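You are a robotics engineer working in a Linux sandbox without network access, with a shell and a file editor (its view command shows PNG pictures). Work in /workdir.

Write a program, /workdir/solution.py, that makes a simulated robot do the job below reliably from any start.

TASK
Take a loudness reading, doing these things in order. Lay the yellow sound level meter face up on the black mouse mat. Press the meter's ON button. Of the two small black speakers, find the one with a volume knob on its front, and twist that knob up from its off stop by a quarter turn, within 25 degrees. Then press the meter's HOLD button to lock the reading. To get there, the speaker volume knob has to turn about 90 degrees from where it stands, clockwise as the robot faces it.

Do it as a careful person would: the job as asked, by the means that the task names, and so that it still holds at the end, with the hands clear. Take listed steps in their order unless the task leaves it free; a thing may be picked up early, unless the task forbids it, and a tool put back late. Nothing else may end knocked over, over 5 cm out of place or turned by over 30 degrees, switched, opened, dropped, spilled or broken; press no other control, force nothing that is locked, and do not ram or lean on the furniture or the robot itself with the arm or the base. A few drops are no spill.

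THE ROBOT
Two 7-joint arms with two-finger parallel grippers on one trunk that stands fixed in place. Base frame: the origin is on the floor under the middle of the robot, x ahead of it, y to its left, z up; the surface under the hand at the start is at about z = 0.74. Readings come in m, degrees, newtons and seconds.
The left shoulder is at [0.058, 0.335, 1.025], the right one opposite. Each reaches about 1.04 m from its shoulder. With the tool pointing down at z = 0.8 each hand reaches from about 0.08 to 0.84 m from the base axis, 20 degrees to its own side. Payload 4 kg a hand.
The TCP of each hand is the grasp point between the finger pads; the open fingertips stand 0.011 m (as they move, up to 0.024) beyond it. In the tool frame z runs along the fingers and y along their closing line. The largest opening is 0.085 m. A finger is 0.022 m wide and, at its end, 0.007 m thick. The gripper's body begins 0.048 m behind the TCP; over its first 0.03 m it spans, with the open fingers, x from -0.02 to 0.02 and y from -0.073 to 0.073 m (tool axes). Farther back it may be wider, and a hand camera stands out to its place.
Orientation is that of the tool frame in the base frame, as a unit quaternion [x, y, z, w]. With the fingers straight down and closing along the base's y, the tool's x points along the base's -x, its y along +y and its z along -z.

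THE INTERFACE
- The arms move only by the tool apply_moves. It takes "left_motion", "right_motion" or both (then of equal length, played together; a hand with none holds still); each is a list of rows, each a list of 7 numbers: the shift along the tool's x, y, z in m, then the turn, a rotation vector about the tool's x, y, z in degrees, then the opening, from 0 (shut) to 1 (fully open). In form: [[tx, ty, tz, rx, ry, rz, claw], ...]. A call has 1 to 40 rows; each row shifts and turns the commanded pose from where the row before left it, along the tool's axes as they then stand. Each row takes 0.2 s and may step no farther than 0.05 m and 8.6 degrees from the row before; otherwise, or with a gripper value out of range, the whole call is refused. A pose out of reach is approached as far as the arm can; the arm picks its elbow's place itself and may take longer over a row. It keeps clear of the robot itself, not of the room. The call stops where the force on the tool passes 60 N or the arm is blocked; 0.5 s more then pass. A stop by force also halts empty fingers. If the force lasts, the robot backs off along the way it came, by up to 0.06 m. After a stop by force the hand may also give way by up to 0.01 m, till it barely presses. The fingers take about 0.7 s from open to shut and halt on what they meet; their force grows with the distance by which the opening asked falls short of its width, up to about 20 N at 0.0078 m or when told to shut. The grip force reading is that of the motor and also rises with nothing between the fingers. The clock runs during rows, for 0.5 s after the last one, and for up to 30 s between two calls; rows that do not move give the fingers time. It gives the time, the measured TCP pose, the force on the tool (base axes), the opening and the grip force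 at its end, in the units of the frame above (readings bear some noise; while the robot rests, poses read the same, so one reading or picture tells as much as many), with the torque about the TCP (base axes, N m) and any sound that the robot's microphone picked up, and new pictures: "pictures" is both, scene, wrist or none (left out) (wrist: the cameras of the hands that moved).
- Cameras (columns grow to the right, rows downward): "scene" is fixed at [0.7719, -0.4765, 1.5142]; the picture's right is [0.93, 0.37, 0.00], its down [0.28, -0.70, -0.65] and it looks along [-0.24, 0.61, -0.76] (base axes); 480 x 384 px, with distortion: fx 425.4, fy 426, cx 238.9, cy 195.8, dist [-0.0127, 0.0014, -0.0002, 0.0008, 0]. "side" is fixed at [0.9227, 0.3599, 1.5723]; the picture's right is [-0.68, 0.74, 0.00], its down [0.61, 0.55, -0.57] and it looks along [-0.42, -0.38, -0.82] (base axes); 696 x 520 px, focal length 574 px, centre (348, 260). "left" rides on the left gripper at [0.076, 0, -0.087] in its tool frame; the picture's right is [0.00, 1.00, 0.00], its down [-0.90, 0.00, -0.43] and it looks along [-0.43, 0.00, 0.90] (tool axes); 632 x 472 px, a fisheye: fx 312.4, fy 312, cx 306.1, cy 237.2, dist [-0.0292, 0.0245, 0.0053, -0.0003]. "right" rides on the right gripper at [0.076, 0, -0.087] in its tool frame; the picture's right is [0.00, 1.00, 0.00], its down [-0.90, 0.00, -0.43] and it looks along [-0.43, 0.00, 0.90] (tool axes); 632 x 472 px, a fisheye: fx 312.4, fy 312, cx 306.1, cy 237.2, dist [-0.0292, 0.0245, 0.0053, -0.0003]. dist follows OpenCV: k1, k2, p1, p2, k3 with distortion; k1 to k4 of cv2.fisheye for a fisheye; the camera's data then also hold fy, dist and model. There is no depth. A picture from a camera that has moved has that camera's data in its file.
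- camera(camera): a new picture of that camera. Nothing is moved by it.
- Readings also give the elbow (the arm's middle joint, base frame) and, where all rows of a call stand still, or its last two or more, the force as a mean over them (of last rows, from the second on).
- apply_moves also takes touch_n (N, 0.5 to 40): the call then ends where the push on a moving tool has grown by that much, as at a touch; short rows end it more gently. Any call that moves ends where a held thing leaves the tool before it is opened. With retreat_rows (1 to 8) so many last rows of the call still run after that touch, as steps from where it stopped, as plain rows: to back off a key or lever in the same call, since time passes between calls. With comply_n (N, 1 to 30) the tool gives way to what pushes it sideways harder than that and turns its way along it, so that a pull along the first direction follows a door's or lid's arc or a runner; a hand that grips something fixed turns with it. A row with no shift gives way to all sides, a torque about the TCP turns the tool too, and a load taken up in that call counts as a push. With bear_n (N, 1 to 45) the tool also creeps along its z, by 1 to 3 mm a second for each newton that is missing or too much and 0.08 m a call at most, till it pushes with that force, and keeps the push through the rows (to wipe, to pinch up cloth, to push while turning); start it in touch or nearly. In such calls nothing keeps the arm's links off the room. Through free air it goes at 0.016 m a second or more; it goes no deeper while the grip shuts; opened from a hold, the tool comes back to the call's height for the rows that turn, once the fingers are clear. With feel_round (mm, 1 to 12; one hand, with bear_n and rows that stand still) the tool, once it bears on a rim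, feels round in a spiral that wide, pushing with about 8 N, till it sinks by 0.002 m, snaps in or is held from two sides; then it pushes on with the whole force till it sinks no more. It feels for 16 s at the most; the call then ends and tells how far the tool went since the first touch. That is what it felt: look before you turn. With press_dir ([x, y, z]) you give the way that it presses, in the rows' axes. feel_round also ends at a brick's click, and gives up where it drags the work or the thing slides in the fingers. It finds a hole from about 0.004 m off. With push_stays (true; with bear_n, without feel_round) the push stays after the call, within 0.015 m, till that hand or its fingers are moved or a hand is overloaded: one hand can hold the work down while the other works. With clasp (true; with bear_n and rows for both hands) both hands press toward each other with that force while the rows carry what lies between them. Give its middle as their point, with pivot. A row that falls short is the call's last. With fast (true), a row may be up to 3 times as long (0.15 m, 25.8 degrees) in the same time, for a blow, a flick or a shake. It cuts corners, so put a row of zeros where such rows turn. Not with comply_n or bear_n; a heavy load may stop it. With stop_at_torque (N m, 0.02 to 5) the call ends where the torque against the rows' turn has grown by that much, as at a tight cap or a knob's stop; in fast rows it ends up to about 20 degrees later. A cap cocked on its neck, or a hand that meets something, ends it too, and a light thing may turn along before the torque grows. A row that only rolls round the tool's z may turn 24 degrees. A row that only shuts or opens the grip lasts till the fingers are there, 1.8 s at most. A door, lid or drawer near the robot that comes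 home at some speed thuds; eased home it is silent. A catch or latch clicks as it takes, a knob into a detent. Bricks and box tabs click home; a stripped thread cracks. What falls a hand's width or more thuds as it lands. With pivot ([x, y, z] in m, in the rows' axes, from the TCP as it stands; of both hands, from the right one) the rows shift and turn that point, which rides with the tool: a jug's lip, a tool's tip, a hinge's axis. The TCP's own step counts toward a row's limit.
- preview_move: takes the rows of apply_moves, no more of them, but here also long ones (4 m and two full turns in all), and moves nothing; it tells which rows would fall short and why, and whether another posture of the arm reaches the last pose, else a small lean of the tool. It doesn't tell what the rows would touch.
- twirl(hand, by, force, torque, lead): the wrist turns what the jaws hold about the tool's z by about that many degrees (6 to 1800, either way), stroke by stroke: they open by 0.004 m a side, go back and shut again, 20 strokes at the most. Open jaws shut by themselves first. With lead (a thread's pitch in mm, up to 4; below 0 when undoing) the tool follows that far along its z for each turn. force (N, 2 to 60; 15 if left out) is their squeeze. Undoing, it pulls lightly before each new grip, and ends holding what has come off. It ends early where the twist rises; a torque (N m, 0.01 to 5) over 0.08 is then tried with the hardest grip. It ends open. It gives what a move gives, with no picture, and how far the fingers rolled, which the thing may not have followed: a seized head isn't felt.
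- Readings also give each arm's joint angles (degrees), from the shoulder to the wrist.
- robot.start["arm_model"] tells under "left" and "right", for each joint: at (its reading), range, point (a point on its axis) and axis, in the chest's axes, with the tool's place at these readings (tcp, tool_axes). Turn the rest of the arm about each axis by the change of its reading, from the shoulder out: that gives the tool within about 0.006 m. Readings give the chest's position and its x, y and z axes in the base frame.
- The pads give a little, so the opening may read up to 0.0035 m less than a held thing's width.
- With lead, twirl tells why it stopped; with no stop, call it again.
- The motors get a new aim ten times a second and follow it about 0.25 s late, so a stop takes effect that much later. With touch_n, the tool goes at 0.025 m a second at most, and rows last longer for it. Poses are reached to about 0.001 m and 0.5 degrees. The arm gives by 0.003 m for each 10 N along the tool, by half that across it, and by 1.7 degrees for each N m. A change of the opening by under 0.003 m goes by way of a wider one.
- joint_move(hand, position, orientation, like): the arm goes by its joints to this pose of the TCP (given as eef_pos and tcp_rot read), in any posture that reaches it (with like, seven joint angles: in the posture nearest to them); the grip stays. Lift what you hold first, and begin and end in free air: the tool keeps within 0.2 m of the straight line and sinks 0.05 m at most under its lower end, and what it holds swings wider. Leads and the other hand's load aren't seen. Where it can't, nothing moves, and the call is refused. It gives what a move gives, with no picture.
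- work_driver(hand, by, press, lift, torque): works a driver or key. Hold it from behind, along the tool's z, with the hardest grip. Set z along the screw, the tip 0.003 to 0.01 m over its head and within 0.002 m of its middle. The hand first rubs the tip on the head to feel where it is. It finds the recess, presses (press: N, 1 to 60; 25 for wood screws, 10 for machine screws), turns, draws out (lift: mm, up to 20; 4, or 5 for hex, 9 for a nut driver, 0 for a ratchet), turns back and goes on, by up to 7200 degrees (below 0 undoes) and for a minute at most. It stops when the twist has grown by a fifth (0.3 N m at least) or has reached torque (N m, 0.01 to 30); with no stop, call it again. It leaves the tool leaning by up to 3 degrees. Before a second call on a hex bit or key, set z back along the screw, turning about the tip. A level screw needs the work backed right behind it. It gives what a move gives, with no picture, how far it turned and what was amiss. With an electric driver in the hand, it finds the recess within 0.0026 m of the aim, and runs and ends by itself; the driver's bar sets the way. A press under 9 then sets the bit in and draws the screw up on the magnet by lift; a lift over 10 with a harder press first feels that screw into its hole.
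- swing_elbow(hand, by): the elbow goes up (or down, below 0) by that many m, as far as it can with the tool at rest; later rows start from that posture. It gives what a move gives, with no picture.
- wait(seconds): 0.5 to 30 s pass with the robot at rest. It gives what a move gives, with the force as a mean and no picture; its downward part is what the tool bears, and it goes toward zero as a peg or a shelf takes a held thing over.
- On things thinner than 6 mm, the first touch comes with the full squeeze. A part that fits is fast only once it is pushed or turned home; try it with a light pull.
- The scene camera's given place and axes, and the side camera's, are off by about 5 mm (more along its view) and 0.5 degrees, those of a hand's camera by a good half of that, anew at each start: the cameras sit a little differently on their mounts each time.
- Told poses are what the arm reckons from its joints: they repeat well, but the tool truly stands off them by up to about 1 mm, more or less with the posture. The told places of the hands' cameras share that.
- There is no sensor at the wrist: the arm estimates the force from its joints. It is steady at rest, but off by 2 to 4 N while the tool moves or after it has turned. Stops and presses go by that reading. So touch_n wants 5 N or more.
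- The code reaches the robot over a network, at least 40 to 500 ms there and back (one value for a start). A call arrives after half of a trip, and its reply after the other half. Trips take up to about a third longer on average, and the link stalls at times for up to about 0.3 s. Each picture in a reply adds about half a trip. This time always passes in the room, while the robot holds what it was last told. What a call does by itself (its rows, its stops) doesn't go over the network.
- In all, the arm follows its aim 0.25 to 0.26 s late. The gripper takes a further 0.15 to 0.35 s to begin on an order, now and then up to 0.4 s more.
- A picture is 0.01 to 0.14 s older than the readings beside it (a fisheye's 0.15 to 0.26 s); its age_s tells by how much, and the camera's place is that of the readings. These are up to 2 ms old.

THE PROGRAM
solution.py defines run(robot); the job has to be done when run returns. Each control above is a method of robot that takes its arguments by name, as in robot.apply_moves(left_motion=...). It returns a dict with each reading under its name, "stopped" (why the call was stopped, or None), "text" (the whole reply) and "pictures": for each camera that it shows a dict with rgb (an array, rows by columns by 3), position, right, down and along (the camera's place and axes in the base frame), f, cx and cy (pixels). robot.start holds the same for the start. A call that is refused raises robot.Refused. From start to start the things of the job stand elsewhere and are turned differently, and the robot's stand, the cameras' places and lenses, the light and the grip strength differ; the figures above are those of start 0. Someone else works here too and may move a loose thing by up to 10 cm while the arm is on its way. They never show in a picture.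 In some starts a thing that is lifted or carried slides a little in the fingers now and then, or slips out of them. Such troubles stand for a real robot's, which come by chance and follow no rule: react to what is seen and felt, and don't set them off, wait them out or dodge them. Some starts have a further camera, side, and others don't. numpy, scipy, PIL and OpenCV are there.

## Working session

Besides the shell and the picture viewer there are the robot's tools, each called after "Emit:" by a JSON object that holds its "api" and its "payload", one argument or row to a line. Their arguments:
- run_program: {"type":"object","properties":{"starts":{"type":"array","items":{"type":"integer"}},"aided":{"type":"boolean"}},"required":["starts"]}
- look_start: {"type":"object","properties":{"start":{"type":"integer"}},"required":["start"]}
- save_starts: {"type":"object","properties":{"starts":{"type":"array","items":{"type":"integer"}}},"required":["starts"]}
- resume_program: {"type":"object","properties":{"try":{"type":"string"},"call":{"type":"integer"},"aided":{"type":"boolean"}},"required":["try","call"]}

Start 0 reads:
clock: 0.0
left_eef_pos: [0.4794, 0.2559, 1.0355]
left_tcp_rot: [0.0, 1.0, -0.001, 0.001]
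left_force: [0.0, 0.0, 0.0]
left_wrist_torque: [0.0, 0.0, 0.0]
left_gripper_width: 0.0851
left_gripper_force: 0.1
left_joint angles: [-16.5, 20.9, -37.5, 87.3, 12.9, 76.0, 157.7]
left_elbow: [0.1992, 0.3781, 1.4192]
right_eef_pos: [0.5104, -0.1867, 0.9718]
right_tcp_rot: [0.001, 1.0, 0.0, 0.0]
right_force: [0.0, 0.0, 0.0]
right_wrist_torque: [0.0, 0.0, 0.0]
right_gripper_width: 0.0851
right_gripper_force: 0.2
right_joint angles: [-11.2, 33.6, -47.5, 85.9, 25.5, 71.6, 140.4]
right_elbow: [0.2832, -0.382, 1.3782]
chest position: [0.0, -0.0001, 1.0249]
chest axes: [[1.0, -0.0002, 0.0], [0.0002, 1.0, 0.0], [0.0, 0.0, 1.0]]
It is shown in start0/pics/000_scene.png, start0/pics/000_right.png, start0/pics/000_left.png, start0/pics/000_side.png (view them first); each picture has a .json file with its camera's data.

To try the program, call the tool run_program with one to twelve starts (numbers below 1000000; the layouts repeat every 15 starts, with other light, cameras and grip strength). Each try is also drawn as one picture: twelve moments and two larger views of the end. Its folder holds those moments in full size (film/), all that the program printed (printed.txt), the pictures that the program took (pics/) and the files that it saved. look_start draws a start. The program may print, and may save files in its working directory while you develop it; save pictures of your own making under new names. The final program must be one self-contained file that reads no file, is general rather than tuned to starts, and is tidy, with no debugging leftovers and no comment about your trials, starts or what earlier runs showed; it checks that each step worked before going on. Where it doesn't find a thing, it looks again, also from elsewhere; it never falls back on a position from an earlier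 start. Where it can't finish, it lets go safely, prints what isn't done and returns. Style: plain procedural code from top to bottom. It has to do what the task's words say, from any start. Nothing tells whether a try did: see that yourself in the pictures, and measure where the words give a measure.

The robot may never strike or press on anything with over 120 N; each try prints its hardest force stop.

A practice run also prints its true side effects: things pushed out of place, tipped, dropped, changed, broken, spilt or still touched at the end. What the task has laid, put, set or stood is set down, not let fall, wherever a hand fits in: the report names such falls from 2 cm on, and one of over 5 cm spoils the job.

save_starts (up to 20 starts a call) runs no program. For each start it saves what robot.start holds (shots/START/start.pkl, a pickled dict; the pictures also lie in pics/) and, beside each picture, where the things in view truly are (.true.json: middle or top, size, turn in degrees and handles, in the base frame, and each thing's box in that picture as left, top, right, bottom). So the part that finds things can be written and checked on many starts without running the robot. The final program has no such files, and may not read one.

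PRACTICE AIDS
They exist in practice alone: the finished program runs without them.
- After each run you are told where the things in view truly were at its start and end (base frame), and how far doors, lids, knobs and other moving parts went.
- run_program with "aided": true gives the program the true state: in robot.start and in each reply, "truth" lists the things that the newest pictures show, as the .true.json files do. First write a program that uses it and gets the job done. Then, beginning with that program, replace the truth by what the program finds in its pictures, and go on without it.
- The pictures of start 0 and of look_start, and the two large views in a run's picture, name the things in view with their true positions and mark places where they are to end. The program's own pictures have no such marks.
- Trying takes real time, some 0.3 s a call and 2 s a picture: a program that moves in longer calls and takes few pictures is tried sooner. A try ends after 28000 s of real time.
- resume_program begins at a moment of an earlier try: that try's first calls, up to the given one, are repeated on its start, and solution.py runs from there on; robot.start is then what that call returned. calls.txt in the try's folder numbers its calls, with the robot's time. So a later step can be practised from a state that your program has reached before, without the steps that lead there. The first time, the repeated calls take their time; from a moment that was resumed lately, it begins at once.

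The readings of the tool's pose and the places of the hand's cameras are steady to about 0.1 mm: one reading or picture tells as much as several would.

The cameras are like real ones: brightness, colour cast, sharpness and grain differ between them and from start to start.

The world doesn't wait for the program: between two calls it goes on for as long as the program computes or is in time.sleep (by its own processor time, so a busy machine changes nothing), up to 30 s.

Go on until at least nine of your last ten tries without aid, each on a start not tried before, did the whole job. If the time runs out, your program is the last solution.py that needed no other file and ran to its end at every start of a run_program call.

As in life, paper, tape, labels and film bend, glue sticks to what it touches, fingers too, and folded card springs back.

```bash
cd /workdir; ls -laR . | head -50; nproc; python3 -c "import cv2, scipy, numpy; print(cv2.__version__, scipy.__version__, numpy.__version__)"; pip list 2>/dev/null
```

```text
.:
total 16
drwxr-xr-x  4 agent agent 4096 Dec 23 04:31 .
drwxr-xr-x 22 root  root  4096 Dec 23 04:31 ..
drwxr-xr-x  2 agent agent 4096 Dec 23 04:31 pics
drwxr-xr-x  3 agent agent 4096 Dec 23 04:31 start0

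./pics:
total 8
drwxr-xr-x 2 agent agent 4096 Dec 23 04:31 .
drwxr-xr-x 4 agent agent 4096 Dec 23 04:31 ..

./start0:
total 12
drwxr-xr-x 3 agent agent 4096 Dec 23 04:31 .
drwxr-xr-x 4 agent agent 4096 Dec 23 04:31 ..
drwxr-xr-x 2 agent agent 4096 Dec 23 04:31 pics

./start0/pics:
total 1748
drwxr-xr-x 2 agent agent   4096 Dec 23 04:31 .
drwxr-xr-x 3 agent agent   4096 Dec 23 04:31 ..
-rw-r--r-- 1 agent agent    270 Jan  1  1970 000_left.json
-rw-r--r-- 1 agent agent 394774 Jan  1  1970 000_left.png
-rw-r--r-- 1 agent agent    271 Jan  1  1970 000_right.json
-rw-r--r-- 1 agent agent 459063 Jan  1  1970 000_right.png
-rw-r--r-- 1 agent agent    277 Jan  1  1970 000_scene.json
-rw-r--r-- 1 agent agent 309164 Jan  1  1970 000_scene.png
-rw-r--r-- 1 agent agent    198 Jan  1  1970 000_side.json
-rw-r--r-- 1 agent agent 591877 Jan  1  1970 000_side.png
2
4.12.0 1.16.1 2.3.5
```

View /workdir/start0/pics/000_scene.png

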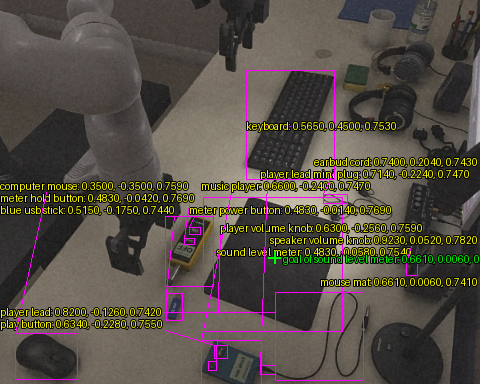

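View /workdir/start0/pics/000_side.png

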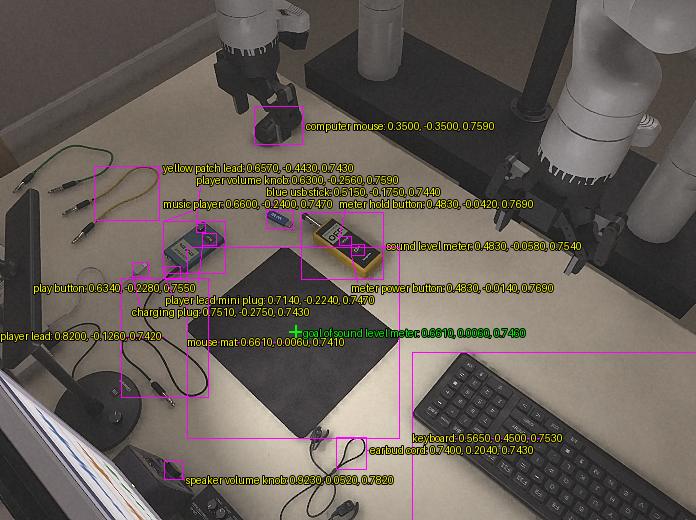

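View /workdir/start0/pics/000_right.png

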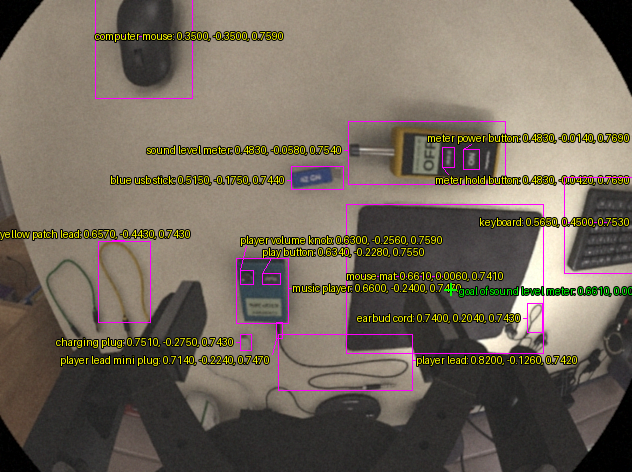

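View /workdir/start0/pics/000_left.png

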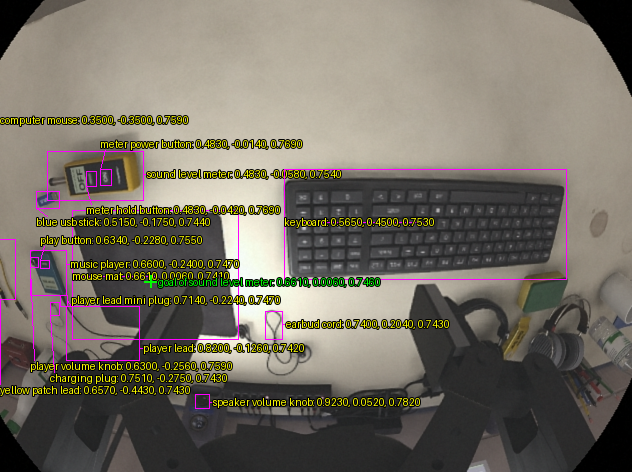

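Emit:
{"api": "save_starts", "payload": {
  "starts": [0,1,2,3,4,5,6,7,8,9,10,11,12,13,14]
}}

```text
shots/0: start.pkl, pics/000_scene.true.json, pics/000_right.true.json, pics/000_left.true.json, pics/000_side.true.json
shots/1: start.pkl, pics/000_scene.true.json, pics/000_right.true.json, pics/000_left.true.json, pics/000_side.true.json
shots/2: start.pkl, pics/000_scene.true.json, pics/000_right.true.json, pics/000_left.true.json, pics/000_side.true.json
shots/3: start.pkl, pics/000_scene.true.json, pics/000_right.true.json, pics/000_left.true.json, pics/000_side.true.json
shots/4: start.pkl, pics/000_scene.true.json, pics/000_right.true.json, pics/000_left.true.json, pics/000_side.true.json
shots/5: start.pkl, pics/000_scene.true.json, pics/000_right.true.json, pics/000_left.true.json, pics/000_side.true.json
shots/6: start.pkl, pics/000_scene.true.json, pics/000_right.true.json, pics/000_left.true.json, pics/000_side.true.json
shots/7: start.pkl, pics/000_scene.true.json, pics/000_right.true.json, pics/000_left.true.json, pics/000_side.true.json
shots/8: start.pkl, pics/000_scene.true.json, pics/000_right.true.json, pics/000_left.true.json, pics/000_side.true.json
shots/9: start.pkl, pics/000_scene.true.json, pics/000_right.true.json, pics/000_left.true.json, pics/000_side.true.json
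shots/10: start.pkl, pics/000_scene.true.json, pics/000_right.true.json, pics/000_left.true.json, pics/000_side.true.json
shots/11: start.pkl, pics/000_scene.true.json, pics/000_right.true.json, pics/000_left.true.json, pics/000_side.true.json
shots/12: start.pkl, pics/000_scene.true.json, pics/000_right.true.json, pics/000_left.true.json, pics/000_side.true.json
shots/13: start.pkl, pics/000_scene.true.json, pics/000_right.true.json, pics/000_left.true.json, pics/000_side.true.json
shots/14: start.pkl, pics/000_scene.true.json, pics/000_right.true.json, pics/000_left.true.json, pics/000_side.true.json
```

```bash
cd /workdir; cat start0/pics/*.json; ls -R shots | head -40
```

```text
{"position": [0.4027, 0.2566, 1.122], "right": [-0.0005, 1.0, -0.0012], "down": [0.9024, 0.001, 0.431], "along": [0.431, -0.0009, -0.9024], "f": 312.4, "cx": 306.1, "cy": 237.2, "fy": 312.0, "dist": [-0.0292, 0.0245, 0.0053, -0.0003], "model": "fisheye", "age_s": 0.231}{"position": [0.4331, -0.1859, 1.0589], "right": [-0.0, 1.0, 0.0005], "down": [0.9024, -0.0001, 0.4309], "along": [0.4309, 0.0005, -0.9024], "f": 312.4, "cx": 306.1, "cy": 237.2, "fy": 312.0, "dist": [-0.0292, 0.0245, 0.0053, -0.0003], "model": "fisheye", "age_s": 0.224}{"position": [0.7719, -0.4765, 1.5142], "right": [0.9284, 0.3715, 0.0], "down": [0.2815, -0.7035, -0.6526], "along": [-0.2424, 0.6059, -0.7577], "f": 425.4, "cx": 238.9, "cy": 195.8, "fy": 426.0, "dist": [-0.0127, 0.0014, -0.0002, 0.0008, 0], "model": "radial", "age_s": 0.025}{"position": [0.9227, 0.3599, 1.5723], "right": [-0.6753, 0.7376, 0.0], "down": [0.6061, 0.5549, -0.5699], "along": [-0.4203, -0.3848, -0.8217], "f": 573.8, "cx": 348.0, "cy": 260.0, "age_s": 0.031}shots:
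0
1
10
11
12
13
14
2
3
4
5
6
7
8
9

shots/0:
pics
start.pkl

shots/0/pics:
000_left.json
000_left.png
000_left.true.json
000_right.json
000_right.png
000_right.true.json
000_scene.json
000_scene.png
000_scene.true.json
000_side.json
000_side.png
000_side.true.json

shots/1:
pics
start.pkl

shots/1/pics:
```

```bash
cd /workdir; python3 -c "
import pickle, json
s=pickle.load(open('shots/0/start.pkl','rb'))
for k,v in s.items():
    if k=='pictures':
        for c,p in v.items():
            print(c,{a:(b if a!='rgb' else b.shape) for a,b in p.items()})
    else: print(k, repr(v)[:3000])
"; python3 -c "
import json
for t in json.load(open('/workdir/shots/0/pics/000_side.true.json')): print(t)
" ; head -c 1500 shots/0/pics/000_side.true.json
```

```text
stopped None
text 'clock: 0.0\nleft_eef_pos: [0.4794, 0.2559, 1.0355]\nleft_tcp_rot: [0.0, 1.0, -0.001, 0.001]\nleft_force: [0.0, 0.0, 0.0]\nleft_wrist_torque: [0.0, 0.0, 0.0]\nleft_gripper_width: 0.0851\nleft_gripper_force: 0.1\nleft_joint angles: [-16.5, 20.9, -37.5, 87.3, 12.9, 76.0, 157.7]\nleft_elbow: [0.1992, 0.3781, 1.4192]\nright_eef_pos: [0.5104, -0.1867, 0.9718]\nright_tcp_rot: [0.001, 1.0, 0.0, 0.0]\nright_force: [0.0, 0.0, 0.0]\nright_wrist_torque: [0.0, 0.0, 0.0]\nright_gripper_width: 0.0851\nright_gripper_force: 0.2\nright_joint angles: [-11.2, 33.6, -47.5, 85.9, 25.5, 71.6, 140.4]\nright_elbow: [0.2832, -0.382, 1.3782]\nchest position: [0.0, -0.0001, 1.0249]\nchest axes: [[1.0, -0.0002, 0.0], [0.0002, 1.0, 0.0], [0.0, 0.0, 1.0]]'
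clock 0.0
left_eef_pos [0.4794, 0.2559, 1.0355]
left_tcp_rot [0.0, 1.0, -0.001, 0.001]
left_force [0.0, 0.0, 0.0]
left_wrist_torque [0.0, 0.0, 0.0]
left_gripper_width 0.0851
left_gripper_force 0.1
left_joint angles [-16.5, 20.9, -37.5, 87.3, 12.9, 76.0, 157.7]
left_elbow [0.1992, 0.3781, 1.4192]
right_eef_pos [0.5104, -0.1867, 0.9718]
right_tcp_rot [0.001, 1.0, 0.0, 0.0]
right_force [0.0, 0.0, 0.0]
right_wrist_torque [0.0, 0.0, 0.0]
right_gripper_width 0.0851
right_gripper_force 0.2
right_joint angles [-11.2, 33.6, -47.5, 85.9, 25.5, 71.6, 140.4]
right_elbow [0.2832, -0.382, 1.3782]
chest position [0.0, -0.0001, 1.0249]
chest axes [[1.0, -0.0002, 0.0], [0.0002, 1.0, 0.0], [0.0, 0.0, 1.0]]
scene {'position': array([ 0.7719, -0.4765,  1.5142]), 'right': array([0.9284, 0.3715, 0.    ]), 'down': array([ 0.2815, -0.7035, -0.6526]), 'along': array([-0.2424,  0.6059, -0.7577]), 'f': 425.4, 'cx': 238.9, 'cy': 195.8, 'fy': 426.0, 'dist': array([-0.0127,  0.0014, -0.0002,  0.0008,  0.    ]), 'model': 'radial', 'age_s': 0.025, 'rgb': (384, 480, 3)}
right {'position': array([ 0.4331, -0.1859,  1.0589]), 'right': array([-0.e+00,  1.e+00,  5.e-04]), 'down': array([ 9.024e-01, -1.000e-04,  4.309e-01]), 'along': array([ 4.309e-01,  5.000e-04, -9.024e-01]), 'f': 312.4, 'cx': 306.1, 'cy': 237.2, 'fy': 312.0, 'dist': array([-0.0292,  0.0245,  0.0053, -0.0003]), 'model': 'fisheye', 'age_s': 0.224, 'rgb': (472, 632, 3)}
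left {'position': array([0.4027, 0.2566, 1.122 ]), 'right': array([-5.0e-04,  1.0e+00, -1.2e-03]), 'down': array([0.9024, 0.001 , 0.431 ]), 'along': array([ 4.310e-01, -9.000e-04, -9.024e-01]), 'f': 312.4, 'cx': 306.1, 'cy': 237.2, 'fy': 312.0, 'dist': array([-0.0292,  0.0245,  0.0053, -0.0003]), 'model': 'fisheye', 'age_s': 0.231, 'rgb': (472, 632, 3)}
side {'position': array([0.9227, 0.3599, 1.5723]), 'right': array([-0.6753,  0.7376,  0.    ]), 'down': array([ 0.6061,  0.5549, -0.5699]), 'along': array([-0.4203, -0.3848, -0.8217]), 'f': 573.8, 'cx': 348.0, 'cy': 260.0, 'age_s': 0.031, 'rgb': (520, 696, 3)}
arm_model {'left': {'at': [-16.48, 20.95, -37.47, 87.33, 12.91, 76.04, 157.74], 'range': [[-175.0, 175.0], [-126.0, 126.0], [-175.0, 175.0], [2.0, 145.0], [-175.0, 175.0], [-117.0, 117.0], [-175.0, 175.0]], 'point': [[0.06, 0.33, -0.1284], [0.0585, 0.3352, 0.0], [0.1288, 0.3626, 0.1965], [0.1989, 0.3781, 0.3943], [0.3841, 0.2955, 0.3457], [0.4792, 0.2564, 0.3203], [0.4793, 0.256, 0.1528]], 'axis': [[0.0, 0.0, -1.0], [-0.2837, 0.9589, 0.0], [0.3428, 0.1014, 0.9339], [0.3196, 0.9223, -0.2175], [0.8984, -0.3679, -0.24], [0.3789, 0.9255, -0.0006], [0.0009, -0.001, -1.0]], 'slides': [False, False, False, False, False, False, False], 'tcp': [0.4794, 0.2559, 0.0108], 'tool_axes': [[-1.0, 0.0, -0.0009], [0.0, 1.0, -0.001], [0.0009, -0.001, -1.0]]}, 'right': {'at': [-11.21, 33.63, -47.45, 85.93, 25.46, 71.63, 140.45], 'range': [[-175.0, 175.0], [-126.0, 126.0], [-175.0, 175.0], [2.0, 145.0], [-175.0, 175.0], [-117.0, 117.0], [-175.0, 175.0]], 'point': [[0.06, -0.33, -0.1284], [0.059, -0.3353, 0.0], [0.172, -0.3642, 0.1752], [0.2833, -0.3819, 0.3529], [0.433, -0.251, 0.29], [0.5104, -0.1869, 0.2567], [0.5104, -0.1867, 0.0892]], 'axis': [[0.0, 0.0, 1.0], [0.1944, 0.9809, 0.0],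 [-0.5433, 0.1077, -0.8326], [-0.4702, 0.7826, 0.408], [-0.7323, -0.604, 0.3145], [-0.6363, 0.7715, -0.0001], [-0.0006, -0.0003, 1.0]], 'slides': [False, False, False, False, False, False, False], 'tcp': [0.5105, -0.1866, -0.0528], 'tool_axes': [[-1.0, 0.0007, -0.0006], [0.0007, 1.0, 0.0003], [0.0006, 0.0003, -1.0]]}}
time_s
things
{"time_s": 0.0, "things": [{"name": "sound level meter", "centre": [0.483, -0.058, 0.754], "size": [0.052, 0.17, 0.028], "yaw": -179.0, "tilt": 0, "foot_top_z": [0.74, 0.768], "box": [301, 212, 383, 279]}, {"name": "mouse mat", "centre": [0.661, 0.006, 0.741], "size": [0.268, 0.223, 0.003], "yaw": -90.0, "tilt": 0, "foot_top_z": [0.74, 0.743], "box": [187, 247, 399, 438]}, {"name": "meter power button", "centre": [0.483, -0.014, 0.769], "handles": [[0.483, -0.014, 0.77]], "moves": "slides", "axis": [0.0, 0.0, -1.0], "now": -0.0, "shut_open": [0.0, 0.001], "box": [351, 244, 364, 255]}, {"name": "speaker volume knob", "centre": [0.923, 0.052, 0.782], "handles": [[0.922, 0.052, 0.782]], "moves": "turns", "axis": [0.99, 0.0, -0.15], "pivot": [0.927, 0.052, 0.782], "now": 0.0, "shut_open": [0.0, 270.0], "box": [164, 461, 182, 479]}, {"name": "meter hold button", "centre": [0.483, -0.042, 0.769], "handles": [[0.483, -0.042, 0.77]], "moves": "slides", "axis": [0.0, 0.0, -1.0], "now": -0.0, "shut_open": [0.0, 0.001], "box": [339, 236, 351, 245]}, {"name": "blue usb stick", "centre": [0.515, -0.175, 0.744], "size": [0.017, 0.008, 0.053], "yaw": 10.0, "tilt": 90, "foot_top_z": [0.74, 0.748], "box": [266, 210, 293, 228]}, {"name": "play button", "centre": [0.634, -0.228, 0.755], "handles": [[0.634, -0.228, 0.756]], "moves": "slides", "axis": [0.0, 0.0, -1.0], "now": -0.0, "shut_open": [0.0, 0.001], "box": [202, 233, 216, 245]}, {"name": "player volume knob",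 "centre": [0.63, -0.256, 0.7
```

```bash
cd /workdir; cat > tools.py <<'E'
import json, glob, pickle
def truth(s):
    T={}
    for f in glob.glob(f'/workdir/shots/{s}/pics/*.true.json'):
        for t in json.load(open(f))['things']:
            T[t['name']]={k:v for k,v in t.items() if k!='box'}
    return T
def start(s): return pickle.load(open(f'/workdir/shots/{s}/start.pkl','rb'))
E
python3 -c "
from tools import *
for n,t in truth(0).items(): print(t)
print()
for s in range(15):
    T=truth(s); S=start(s)
    print(s, list(T), S['left_eef_pos'], S['right_eef_pos'], S['chest position'])
    for n in T:
        if any(w in n for w in ['meter','mat','speaker']): print('   ',{k:v for k,v in T[n].items() if k not in('moves','shut_open')})
"
```

```text
{'name': 'sound level meter', 'centre': [0.483, -0.058, 0.754], 'size': [0.052, 0.17, 0.028], 'yaw': -179.0, 'tilt': 0, 'foot_top_z': [0.74, 0.768]}
{'name': 'mouse mat', 'centre': [0.661, 0.006, 0.741], 'size': [0.268, 0.223, 0.003], 'yaw': -90.0, 'tilt': 0, 'foot_top_z': [0.74, 0.743]}
{'name': 'meter power button', 'centre': [0.483, -0.014, 0.769], 'handles': [[0.483, -0.014, 0.77]], 'moves': 'slides', 'axis': [0.0, 0.0, -1.0], 'now': -0.0, 'shut_open': [0.0, 0.001]}
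{'name': 'speaker volume knob', 'centre': [0.923, 0.052, 0.782], 'handles': [[0.922, 0.052, 0.782]], 'moves': 'turns', 'axis': [0.99, 0.0, -0.15], 'pivot': [0.927, 0.052, 0.782], 'now': 0.0, 'shut_open': [0.0, 270.0]}
{'name': 'meter hold button', 'centre': [0.483, -0.042, 0.769], 'handles': [[0.483, -0.042, 0.77]], 'moves': 'slides', 'axis': [0.0, 0.0, -1.0], 'now': -0.0, 'shut_open': [0.0, 0.001]}
{'name': 'blue usb stick', 'centre': [0.515, -0.175, 0.744], 'size': [0.017, 0.008, 0.053], 'yaw': 10.0, 'tilt': 90, 'foot_top_z': [0.74, 0.748]}
{'name': 'play button', 'centre': [0.634, -0.228, 0.755], 'handles': [[0.634, -0.228, 0.756]], 'moves': 'slides', 'axis': [0.0, 0.0, -1.0], 'now': -0.0, 'shut_open': [0.0, 0.001]}
{'name': 'player volume knob', 'centre': [0.63, -0.256, 0.759], 'handles': [[0.63, -0.256, 0.76]], 'moves': 'turns', 'axis': [0.0, 0.0, -1.0], 'pivot': [0.63, -0.256, 0.755], 'now': 200.0, 'shut_open': [0.0, 270.0]}
{'name': 'music player', 'centre': [0.66, -0.24, 0.747], 'size': [0.058, 0.092, 0.014], 'yaw': -90.0, 'tilt': 0, 'foot_top_z': [0.74, 0.754]}
{'name': 'player lead mini plug', 'centre': [0.714, -0.224, 0.747], 'size': [0.007, 0.006, 0.042], 'yaw': -90.0, 'tilt': 90, 'foot_top_z': [0.744, 0.75]}
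{'name': 'computer mouse', 'centre': [0.35, -0.35, 0.759], 'size': [0.063, 0.112, 0.038], 'yaw': -90.0, 'tilt': 0, 'foot_top_z': [0.74, 0.778]}
{'name': 'charging plug', 'centre': [0.751, -0.275, 0.743], 'size': [0.012, 0.005, 0.026], 'yaw': 95.0, 'tilt': 90, 'foot_top_z': [0.74, 0.746]}
{'name': 'keyboard', 'centre': [0.565, 0.45, 0.753], 'size': [0.44, 0.135, 0.026], 'yaw': -88.0, 'tilt': 0, 'foot_top_z': [0.74, 0.766]}
{'name': 'yellow patch lead', 'centre': [0.657, -0.443, 0.743], 'corners': [[0.716, -0.466, 0.745], [0.742, -0.419, 0.745], [0.598, -0.429, 0.742], [0.608, -0.474, 0.742]], 'top_z': 0.745}
{'name': 'player lead', 'centre': [0.82, -0.126, 0.742], 'corners': [[0.842, -0.037, 0.742], [0.812, -0.024, 0.742], [0.736, -0.224, 0.747], [0.853, -0.182, 0.742]], 'top_z': 0.747}
{'name': 'earbud cord', 'centre': [0.74, 0.204, 0.743], 'corners': [[0.77, 0.204, 0.744], [0.721, 0.214, 0.742], [0.715, 0.197, 0.741], [0.77, 0.203, 0.745]], 'top_z': 0.745}

0 ['sound level meter', 'mouse mat', 'meter power button', 'speaker volume knob', 'meter hold button', 'blue usb stick', 'play button', 'player volume knob', 'music player', 'player lead mini plug', 'computer mouse', 'charging plug', 'keyboard', 'yellow patch lead', 'player lead', 'earbud cord'] [0.4794, 0.2559, 1.0355] [0.5104, -0.1867, 0.9718] [0.0, -0.0001, 1.0249]
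    {'name': 'sound level meter', 'centre': [0.483, -0.058, 0.754], 'size': [0.052, 0.17, 0.028], 'yaw': -179.0, 'tilt': 0, 'foot_top_z': [0.74, 0.768]}
    {'name': 'mouse mat', 'centre': [0.661, 0.006, 0.741], 'size': [0.268, 0.223, 0.003], 'yaw': -90.0, 'tilt': 0, 'foot_top_z': [0.74, 0.743]}
    {'name': 'meter power button', 'centre': [0.483, -0.014, 0.769], 'handles': [[0.483, -0.014, 0.77]], 'axis': [0.0, 0.0, -1.0], 'now': -0.0}
    {'name': 'speaker volume knob', 'centre': [0.923, 0.052, 0.782], 'handles': [[0.922, 0.052, 0.782]], 'axis': [0.99, 0.0, -0.15], 'pivot': [0.927, 0.052, 0.782], 'now': 0.0}
    {'name': 'meter hold button', 'centre': [0.483, -0.042, 0.769], 'handles': [[0.483, -0.042, 0.77]], 'axis': [0.0, 0.0, -1.0], 'now': -0.0}
1 ['sound level meter', 'mouse mat', 'meter power button', 'speaker volume knob', 'meter hold button', 'computer mouse', 'blue usb stick', 'player volume knob', 'play button', 'keyboard', 'music player', 'earbud cord', 'yellow patch lead', 'right earbud', 'player lead mini plug', 'left earbud'] [0.5196, 0.1573, 0.9555] [0.5047, -0.3716, 1.0092] [0.0001, 0.0, 1.0247]
    {'name': 'sound level meter', 'centre': [0.306, -0.153, 0.754], 'size': [0.052, 0.17, 0.028], 'yaw': 2.0, 'tilt': 0, 'foot_top_z': [0.74, 0.768]}
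    {'name': 'mouse mat', 'centre': [0.74, -0.069, 0.743], 'size': [0.268, 0.223, 0.003], 'yaw': 175.0, 'tilt': 1, 'foot_top_z': [0.74, 0.747]}
    {'name': 'meter power button', 'centre': [0.308, -0.197, 0.769], 'handles': [[0.308, -0.197, 0.77]], 'axis': [0.0, 0.0, -1.0], 'now': -0.0}
    {'name': 'speaker volume knob', 'centre': [0.973, 0.002, 0.782], 'handles': [[0.972, 0.002, 0.782]], 'axis': [0.99, 0.0, -0.15], 'pivot': [0.977, 0.002, 0.782], 'now': 0.0}
    {'name': 'meter hold button', 'centre': [0.307, -0.169, 0.769], 'handles': [[0.307, -0.169, 0.77]], 'axis': [0.0, 0.0, -1.0], 'now': -0.0}
2 ['sound level meter', 'mouse mat', 'meter power button', 'speaker volume knob', 'meter hold button', 'keyboard', 'blue usb stick', 'computer mouse', 'earbud cord', 'play button', 'right earbud', 'player volume knob', 'left earbud', 'music player'] [0.5473, 0.306, 0.9953] [0.443, -0.122, 1.037] [-0.0, 0.0, 1.025]
    {'name': 'sound level meter', 'centre': [0.489, 0.012, 0.754], 'size': [0.052, 0.17, 0.028], 'yaw': -96.0, 'tilt': 0, 'foot_top_z': [0.74, 0.768]}
    {'name': 'mouse mat', 'centre': [0.711, 0.006, 0.741], 'size': [0.268, 0.223, 0.003], 'yaw': -90.0, 'tilt': 0, 'foot_top_z': [0.74, 0.743]}
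    {'name': 'meter power button', 'centre': [0.445, 0.016, 0.769], 'handles': [[0.445, 0.016, 0.77]], 'axis': [0.0, 0.0, -1.0], 'now': -0.0}
    {'name': 'speaker volume knob', 'centre': [0.973, 0.052, 0.782], 'handles': [[0.972, 0.052, 0.782]], 'axis': [0.99, 0.0, -0.15], 'pivot': [0.977, 0.052, 0.782], 'now': 0.0}
    {'name': 'meter hold button', 'centre': [0.473, 0.013, 0.769], 'handles': [[0.473, 0.013, 0.77]], 'axis': [0.0, 0.0, -1.0], 'now': -0.0}
3 ['sound level meter', 'mouse mat', 'meter power button', 'speaker volume knob', 'meter hold button', 'blue usb stick', 'play button', 'player volume knob', 'music player', 'computer mouse', 'player lead mini plug', 'keyboard', 'charging plug', 'earbud cord', 'right earbud', 'yellow patch lead'] [0.4943, 0.2253, 1.0088] [0.5222, -0.1479, 0.9884] [0.0, 0.0001, 1.0249]
    {'name': 'sound level meter', 'centre': [0.46, 0.132, 0.754], 'size': [0.052, 0.17, 0.028], 'yaw': -26.0, 'tilt': 0, 'foot_top_z': [0.74, 0.768]}
    {'name': 'mouse mat', 'centre': [0.711, 0.006, 0.741], 'size': [0.268, 0.223, 0.003], 'yaw': -90.0, 'tilt': 0, 'foot_top_z': [0.74, 0.743]}
    {'name': 'meter power button', 'centre': [0.44, 0.092, 0.769], 'handles': [[0.44, 0.092, 0.77]], 'axis': [0.0, 0.0, -1.0], 'now': -0.0}
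    {'name': 'speaker volume knob', 'centre': [0.973, 0.052, 0.782], 'handles': [[0.972, 0.052, 0.782]], 'axis': [0.99, 0.0, -0.15], 'pivot': [0.977, 0.052, 0.782], 'now': 0.0}
    {'name': 'meter hold button', 'centre': [0.453, 0.117, 0.769], 'handles': [[0.453, 0.117, 0.77]], 'axis': [0.0, 0.0, -1.0], 'now': -0.0}
4 ['sound level meter', 'mouse mat', 'meter power button', 'speaker volume knob', 'meter hold button', 'blue usb stick', 'player volume knob', 'play button', 'keyboard', 'music player', 'earbud cord', 'computer mouse', 'right earbud', 'left earbud', 'player lead mini plug'] [0.5661, 0.2706, 0.9738] [0.497, -0.2205, 0.9914] [-0.0001, -0.0001, 1.0248]
    {'name': 'sound level meter', 'centre': [0.339, -0.076, 0.754], 'size': [0.052, 0.17, 0.028], 'yaw': -160.0, 'tilt': 0, 'foot_top_z': [0.74, 0.768]}
    {'name': 'mouse mat', 'centre': [0.549, 0.061, 0.741], 'size': [0.268, 0.223, 0.003], 'yaw': -82.0, 'tilt': 0, 'foot_top_z': [0.74, 0.743]}
    {'name': 'meter power button', 'centre': [0.323, -0.034, 0.769], 'handles': [[0.323, -0.034, 0.77]], 'axis': [0.0, 0.0, -1.0], 'now': -0.0}
    {'name': 'speaker volume knob', 'centre': [0.923, 0.052, 0.782], 'handles': [[0.922, 0.052, 0.782]], 'axis': [0.99, 0.0, -0.15], 'pivot': [0.927, 0.052, 0.782], 'now': 0.0}
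    {'name': 'meter hold button', 'centre': [0.333, -0.061, 0.769], 'handles': [[0.333, -0.061, 0.77]], 'axis': [0.0, 0.0, -1.0], 'now': -0.0}
5 ['sound level meter', 'mouse mat', 'meter power button', 'speaker volume knob', 'meter hold button', 'blue usb stick', 'play button', 'player volume knob', 'music player', 'computer mouse', 'player lead mini plug', 'keyboard', 'charging plug', 'earbud cord', 'yellow patch lead', 'player lead'] [0.4961, 0.2219, 1.0448] [0.5083, -0.1913, 0.9756] [0.0003, -0.0002, 1.0248]
    {'name': 'sound level meter', 'centre': [0.467, -0.061, 0.754], 'size': [0.052, 0.17, 0.028], 'yaw': 108.0, 'tilt': 0, 'foot_top_z': [0.74, 0.768]}
    {'name': 'mouse mat', 'centre': [0.711, -0.044, 0.741], 'size': [0.268, 0.223, 0.003], 'yaw': -90.0, 'tilt': 0, 'foot_top_z': [0.74, 0.743]}
    {'name': 'meter power button', 'centre': [0.509, -0.047, 0.769], 'handles': [[0.509, -0.047, 0.77]], 'axis': [0.0, 0.0, -1.0], 'now': -0.0}
    {'name': 'speaker volume knob', 'centre': [0.973, 0.002, 0.782], 'handles': [[0.972, 0.002, 0.782]], 'axis': [0.99, 0.0, -0.15], 'pivot': [0.977, 0.002, 0.782], 'now': 0.0}
    {'name': 'meter hold button', 'centre': [0.482, -0.056, 0.769], 'handles': [[0.482, -0.056, 0.77]], 'axis': [0.0, 0.0, -1.0], 'now': -0.0}
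6 ['sound level meter', 'mouse mat', 'meter power button', 'speaker volume knob', 'meter hold button', 'blue usb stick', 'play button', 'player volume knob', 'music player', 'player lead mini plug', 'keyboard', 'charging plug', 'computer mouse', 'earbud cord', 'player lead', 'right earbud'] [0.4913, 0.2323, 1.0053] [0.5253, -0.1379, 0.9681] [0.0002, -0.0, 1.025]
    {'name': 'sound level meter', 'centre': [0.301, 0.136, 0.754], 'size': [0.052, 0.17, 0.028], 'yaw': 51.0, 'tilt': 0, 'foot_top_z': [0.74, 0.768]}
    {'name': 'mouse mat', 'centre': [0.661, 0.006, 0.741], 'size': [0.268, 0.223, 0.003], 'yaw': -90.0, 'tilt': 0, 'foot_top_z': [0.74, 0.743]}
    {'name': 'meter power button', 'centre': [0.335, 0.108, 0.769], 'handles': [[0.335, 0.108, 0.77]], 'axis': [0.0, 0.0, -1.0], 'now': -0.0}
    {'name': 'speaker volume knob', 'centre': [0.923, 0.052, 0.782], 'handles': [[0.922, 0.052, 0.782]], 'axis': [0.99, 0.0, -0.15], 'pivot': [0.927, 0.052, 0.782], 'now': 0.0}
    {'name': 'meter hold button', 'centre': [0.313, 0.126, 0.769], 'handles': [[0.313, 0.126, 0.77]], 'axis': [0.0, 0.0, -1.0], 'now': -0.0}
7 ['sound level meter', 'mouse mat', 'meter power button', 'speaker volume knob', 'meter hold button', 'blue usb stick', 'computer mouse', 'player volume knob', 'play button', 'music player', 'earbud cord', 'right earbud', 'player lead mini plug', 'keyboard', 'yellow patch lead', 'charging plug'] [0.5207, 0.1556, 1.0065] [0.4917, -0.232, 1.013] [0.0, 0.0001, 1.0247]
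    {'name': 'sound level meter', 'centre': [0.376, -0.119, 0.754], 'size': [0.052, 0.17, 0.028], 'yaw': 72.0, 'tilt': 0, 'foot_top_z': [0.74, 0.768]}
    {'name': 'mouse mat', 'centre': [0.738, -0.018, 0.743], 'size': [0.268, 0.223, 0.003], 'yaw': -1.0, 'tilt': 1, 'foot_top_z': [0.74, 0.746]}
    {'name': 'meter power button', 'centre': [0.418, -0.133, 0.769], 'handles': [[0.418, -0.133, 0.77]], 'axis': [0.0, 0.0, -1.0], 'now': -0.0}
    {'name': 'speaker volume knob', 'centre': [0.973, 0.052, 0.782], 'handles': [[0.972, 0.052, 0.782]], 'axis': [0.99, 0.0, -0.15], 'pivot': [0.977, 0.052, 0.782], 'now': 0.0}
    {'name': 'meter hold button', 'centre': [0.391, -0.124, 0.769], 'handles': [[0.391, -0.124, 0.77]], 'axis': [0.0, 0.0, -1.0], 'now': -0.0}
8 ['sound level meter', 'mouse mat', 'meter power button', 'speaker volume knob', 'meter hold button', 'computer mouse', 'blue usb stick', 'player volume knob', 'play button', 'music player', 'player lead mini plug', 'yellow patch lead', 'charging plug', 'keyboard', 'earbud cord', 'left plug of the yellow patch lead'] [0.4882, 0.2387, 1.0547] [0.4999, -0.2143, 0.9985] [0.0001, 0.0, 1.0248]
    {'name': 'sound level meter', 'centre': [0.424, -0.126, 0.754], 'size': [0.052, 0.17, 0.028], 'yaw': -79.0, 'tilt': 0, 'foot_top_z': [0.74, 0.768]}
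    {'name': 'mouse mat', 'centre': [0.733, 0.03, 0.741], 'size': [0.268, 0.223, 0.003], 'yaw': -95.0, 'tilt': 0, 'foot_top_z': [0.74, 0.743]}
    {'name': 'meter power button', 'centre': [0.38, -0.134, 0.769], 'handles': [[0.38, -0.134, 0.77]], 'axis': [0.0, 0.0, -1.0], 'now': -0.0}
    {'name': 'speaker volume knob', 'centre': [0.973, 0.102, 0.782], 'handles': [[0.972, 0.102, 0.782]], 'axis': [0.99, 0.0, -0.15], 'pivot': [0.977, 0.102, 0.782], 'now': 0.0}
    {'name': 'meter hold button', 'centre': [0.408, -0.129, 0.769], 'handles': [[0.408, -0.129, 0.77]], 'axis': [0.0, 0.0, -1.0], 'now': -0.0}
9 ['sound level meter', 'mouse mat', 'meter power button', 'speaker volume knob', 'meter hold button', 'blue usb stick', 'keyboard', 'earbud cord', 'player volume knob', 'play button', 'right earbud', 'music player', 'computer mouse', 'left earbud', 'player lead mini plug'] [0.5103, 0.1867, 0.9737] [0.4811, -0.2523, 1.0525] [-0.0, -0.0001, 1.0249]
    {'name': 'sound level meter', 'centre': [0.506, 0.002, 0.754], 'size': [0.052, 0.17, 0.028], 'yaw': 6.0, 'tilt': 0, 'foot_top_z': [0.74, 0.768]}
    {'name': 'mouse mat', 'centre': [0.661, -0.044, 0.741], 'size': [0.268, 0.223, 0.003], 'yaw': -90.0, 'tilt': 0, 'foot_top_z': [0.74, 0.743]}
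    {'name': 'meter power button', 'centre': [0.51, -0.042, 0.769], 'handles': [[0.51, -0.042, 0.77]], 'axis': [0.0, 0.0, -1.0], 'now': -0.0}
    {'name': 'speaker volume knob', 'centre': [0.923, 0.002, 0.782], 'handles': [[0.922, 0.002, 0.782]], 'axis': [0.99, 0.0, -0.15], 'pivot': [0.927, 0.002, 0.782], 'now': 0.0}
    {'name': 'meter hold button', 'centre': [0.507, -0.014, 0.769], 'handles': [[0.507, -0.014, 0.77]], 'axis': [0.0, 0.0, -1.0], 'now': -0.0}
10 ['sound level meter', 'mouse mat', 'meter power button', 'speaker volume knob', 'meter hold button', 'blue usb stick', 'play button', 'player volume knob', 'music player', 'player lead mini plug', 'computer mouse', 'keyboard', 'charging plug', 'earbud cord', 'right earbud', 'player lead'] [0.4877, 0.2402, 1.0577] [0.5187, -0.1633, 1.0292] [-0.0001, -0.0001, 1.0249]
    {'name': 'sound level meter', 'centre': [0.363, -0.067, 0.754], 'size': [0.052, 0.17, 0.028], 'yaw': -171.0, 'tilt': 0, 'foot_top_z': [0.74, 0.768]}
    {'name': 'mouse mat', 'centre': [0.661, 0.006, 0.741], 'size': [0.268, 0.223, 0.003], 'yaw': -90.0, 'tilt': 0, 'foot_top_z': [0.74, 0.743]}
    {'name': 'meter power button', 'centre': [0.357, -0.023, 0.769], 'handles': [[0.357, -0.023, 0.77]], 'axis': [0.0, 0.0, -1.0], 'now': -0.0}
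    {'name': 'speaker volume knob', 'centre': [0.923, 0.052, 0.782], 'handles': [[0.922, 0.052, 0.782]], 'axis': [0.99, 0.0, -0.15], 'pivot': [0.927, 0.052, 0.782], 'now': 0.0}
    {'name': 'meter hold button', 'centre': [0.361, -0.051, 0.769], 'handles': [[0.361, -0.051, 0.77]], 'axis': [0.0, 0.0, -1.0], 'now': -0.0}
11 ['sound level meter', 'mouse mat', 'meter power button', 'speaker volume knob', 'meter hold button', 'blue usb stick', 'player volume knob', 'play button', 'music player', 'player lead mini plug', 'computer mouse', 'charging plug', 'yellow patch lead', 'earbud cord', 'right earbud', 'player lead'] [0.5052, 0.2001, 1.0353] [0.5197, -0.1579, 1.0064] [-0.0001, 0.0001, 1.0248]
    {'name': 'sound level meter', 'centre': [0.361, -0.039, 0.754], 'size': [0.052, 0.17, 0.028], 'yaw': 127.0, 'tilt': 0, 'foot_top_z': [0.74, 0.768]}
    {'name': 'mouse mat', 'centre': [0.661, 0.056, 0.741], 'size': [0.268, 0.223, 0.003], 'yaw': -90.0, 'tilt': 0, 'foot_top_z': [0.74, 0.743]}
    {'name': 'meter power button', 'centre': [0.397, -0.013, 0.769], 'handles': [[0.397, -0.013, 0.77]], 'axis': [0.0, 0.0, -1.0], 'now': -0.0}
    {'name': 'speaker volume knob', 'centre': [0.923, 0.102, 0.782], 'handles': [[0.922, 0.102, 0.782]], 'axis': [0.99, 0.0, -0.15], 'pivot': [0.927, 0.102, 0.782], 'now': 0.0}
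    {'name': 'meter hold button', 'centre': [0.374, -0.03, 0.769], 'handles': [[0.374, -0.03, 0.77]], 'axis': [0.0, 0.0, -1.0], 'now': -0.0}
12 ['sound level meter', 'mouse mat', 'meter power button', 'speaker volume knob', 'meter hold button', 'blue usb stick', 'computer mouse', 'player volume knob', 'play button', 'keyboard', 'earbud cord', 'music player', 'right earbud', 'cord clip', 'left earbud', 'player lead mini plug'] [0.4784, 0.2581, 1.0007] [0.4398, -0.1349, 1.0478] [-0.0001, 0.0002, 1.0247]
    {'name': 'sound level meter', 'centre': [0.465, 0.104, 0.754], 'size': [0.052, 0.17, 0.028], 'yaw': -130.0, 'tilt': 0, 'foot_top_z': [0.74, 0.768]}
    {'name': 'mouse mat', 'centre': [0.661, 0.056, 0.741], 'size': [0.268, 0.223, 0.003], 'yaw': -90.0, 'tilt': 0, 'foot_top_z': [0.74, 0.743]}
    {'name': 'meter power button', 'centre': [0.431, 0.132, 0.769], 'handles': [[0.431, 0.132, 0.77]], 'axis': [0.0, 0.0, -1.0], 'now': -0.0}
    {'name': 'speaker volume knob', 'centre': [0.923, 0.102, 0.782], 'handles': [[0.922, 0.102, 0.782]], 'axis': [0.99, 0.0, -0.15], 'pivot': [0.927, 0.102, 0.782], 'now': 0.0}
    {'name': 'meter hold button', 'centre': [0.453, 0.114, 0.769], 'handles': [[0.453, 0.114, 0.77]], 'axis': [0.0, 0.0, -1.0], 'now': -0.0}
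13 ['sound level meter', 'mouse mat', 'meter power button', 'speaker volume knob', 'meter hold button', 'blue usb stick', 'play button', 'player volume knob', 'computer mouse', 'music player', 'keyboard', 'earbud cord', 'player lead mini plug', 'right earbud', 'charging plug'] [0.5091, 0.1903, 0.9607] [0.5149, -0.1739, 0.9988] [0.0002, 0.0001, 1.0248]
    {'name': 'sound level meter', 'centre': [0.336, 0.018, 0.754], 'size': [0.052, 0.17, 0.028], 'yaw': 93.0, 'tilt': 0, 'foot_top_z': [0.74, 0.768]}
    {'name': 'mouse mat', 'centre': [0.711, 0.006, 0.741], 'size': [0.268, 0.223, 0.003], 'yaw': -90.0, 'tilt': 0, 'foot_top_z': [0.74, 0.743]}
    {'name': 'meter power button', 'centre': [0.38, 0.02, 0.769], 'handles': [[0.38, 0.02, 0.77]], 'axis': [0.0, 0.0, -1.0], 'now': -0.0}
    {'name': 'speaker volume knob', 'centre': [0.973, 0.052, 0.782], 'handles': [[0.972, 0.052, 0.782]], 'axis': [0.99, 0.0, -0.15], 'pivot': [0.977, 0.052, 0.782], 'now': 0.0}
    {'name': 'meter hold button', 'centre': [0.352, 0.019, 0.769], 'handles': [[0.352, 0.019, 0.77]], 'axis': [0.0, 0.0, -1.0], 'now': -0.0}
14 ['sound level meter', 'mouse mat', 'meter power button', 'speaker volume knob', 'meter hold button', 'keyboard', 'earbud cord', 'left earbud', 'cord clip', 'blue usb stick', 'black headphones', 'right earbud', 'sponge', 'computer mouse'] [0.5877, 0.4263, 0.9665] [0.3751, -0.0304, 1.0382] [0.0001, -0.0001, 1.0248]
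    {'name': 'sound level meter', 'centre': [0.286, 0.217, 0.754], 'size': [0.052, 0.17, 0.028], 'yaw': -128.0, 'tilt': 0, 'foot_top_z': [0.74, 0.768]}
    {'name': 'mouse mat', 'centre': [0.661, 0.056, 0.741], 'size': [0.268, 0.223, 0.003], 'yaw': -90.0, 'tilt': 0, 'foot_top_z': [0.74, 0.743]}
    {'name': 'meter power button', 'centre': [0.251, 0.244, 0.769], 'handles': [[0.251, 0.244, 0.77]], 'axis': [0.0, 0.0, -1.0], 'now': -0.0}
    {'name': 'speaker volume knob', 'centre': [0.923, 0.102, 0.782], 'handles': [[0.922, 0.102, 0.782]], 'axis': [0.99, 0.0, -0.15], 'pivot': [0.927, 0.102, 0.782], 'now': 0.0}
    {'name': 'meter hold button', 'centre': [0.273, 0.227, 0.769], 'handles': [[0.273, 0.227, 0.77]], 'axis': [0.0, 0.0, -1.0], 'now': -0.0}
```

```bash
cd /workdir; mkdir -p v; python3 -c "
import cv2, numpy as np
for cam in ['scene','side','right','left']:
    ims=[cv2.imread(f'shots/{s}/pics/000_{cam}.png') for s in range(15)]
    print(cam,[i.shape[:2] for i in ims])
    ims=[cv2.resize(i,(500,390),interpolation=cv2.INTER_AREA) for i in ims]
    for s,i in enumerate(ims): cv2.putText(i,str(s),(5,25),0,0.9,(0,255,0),2)
    ims.append(ims[0]*0)
    cv2.imwrite(f'v/{cam}.jpg',np.vstack([np.hstack(ims[r*4:r*4+4]) for r in range(4)]))
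"
```

```text
scene [(384, 480), (384, 480), (384, 480), (384, 480), (384, 480), (384, 480), (384, 480), (384, 480), (384, 480), (384, 480), (384, 480), (384, 480), (384, 480), (384, 480), (384, 480)]
side [(520, 696), (520, 696), (520, 696), (520, 696), (520, 696), (520, 696), (520, 696), (520, 696), (520, 696), (520, 696), (520, 696), (520, 696), (520, 696), (520, 696), (520, 696)]
right [(472, 632), (472, 632), (472, 632), (472, 632), (472, 632), (472, 632), (472, 632), (472, 632), (472, 632), (472, 632), (472, 632), (472, 632), (472, 632), (472, 632), (472, 632)]
left [(472, 632), (472, 632), (472, 632), (472, 632), (472, 632), (472, 632), (472, 632), (472, 632), (472, 632), (472, 632), (472, 632), (472, 632), (472, 632), (472, 632), (472, 632)]
```

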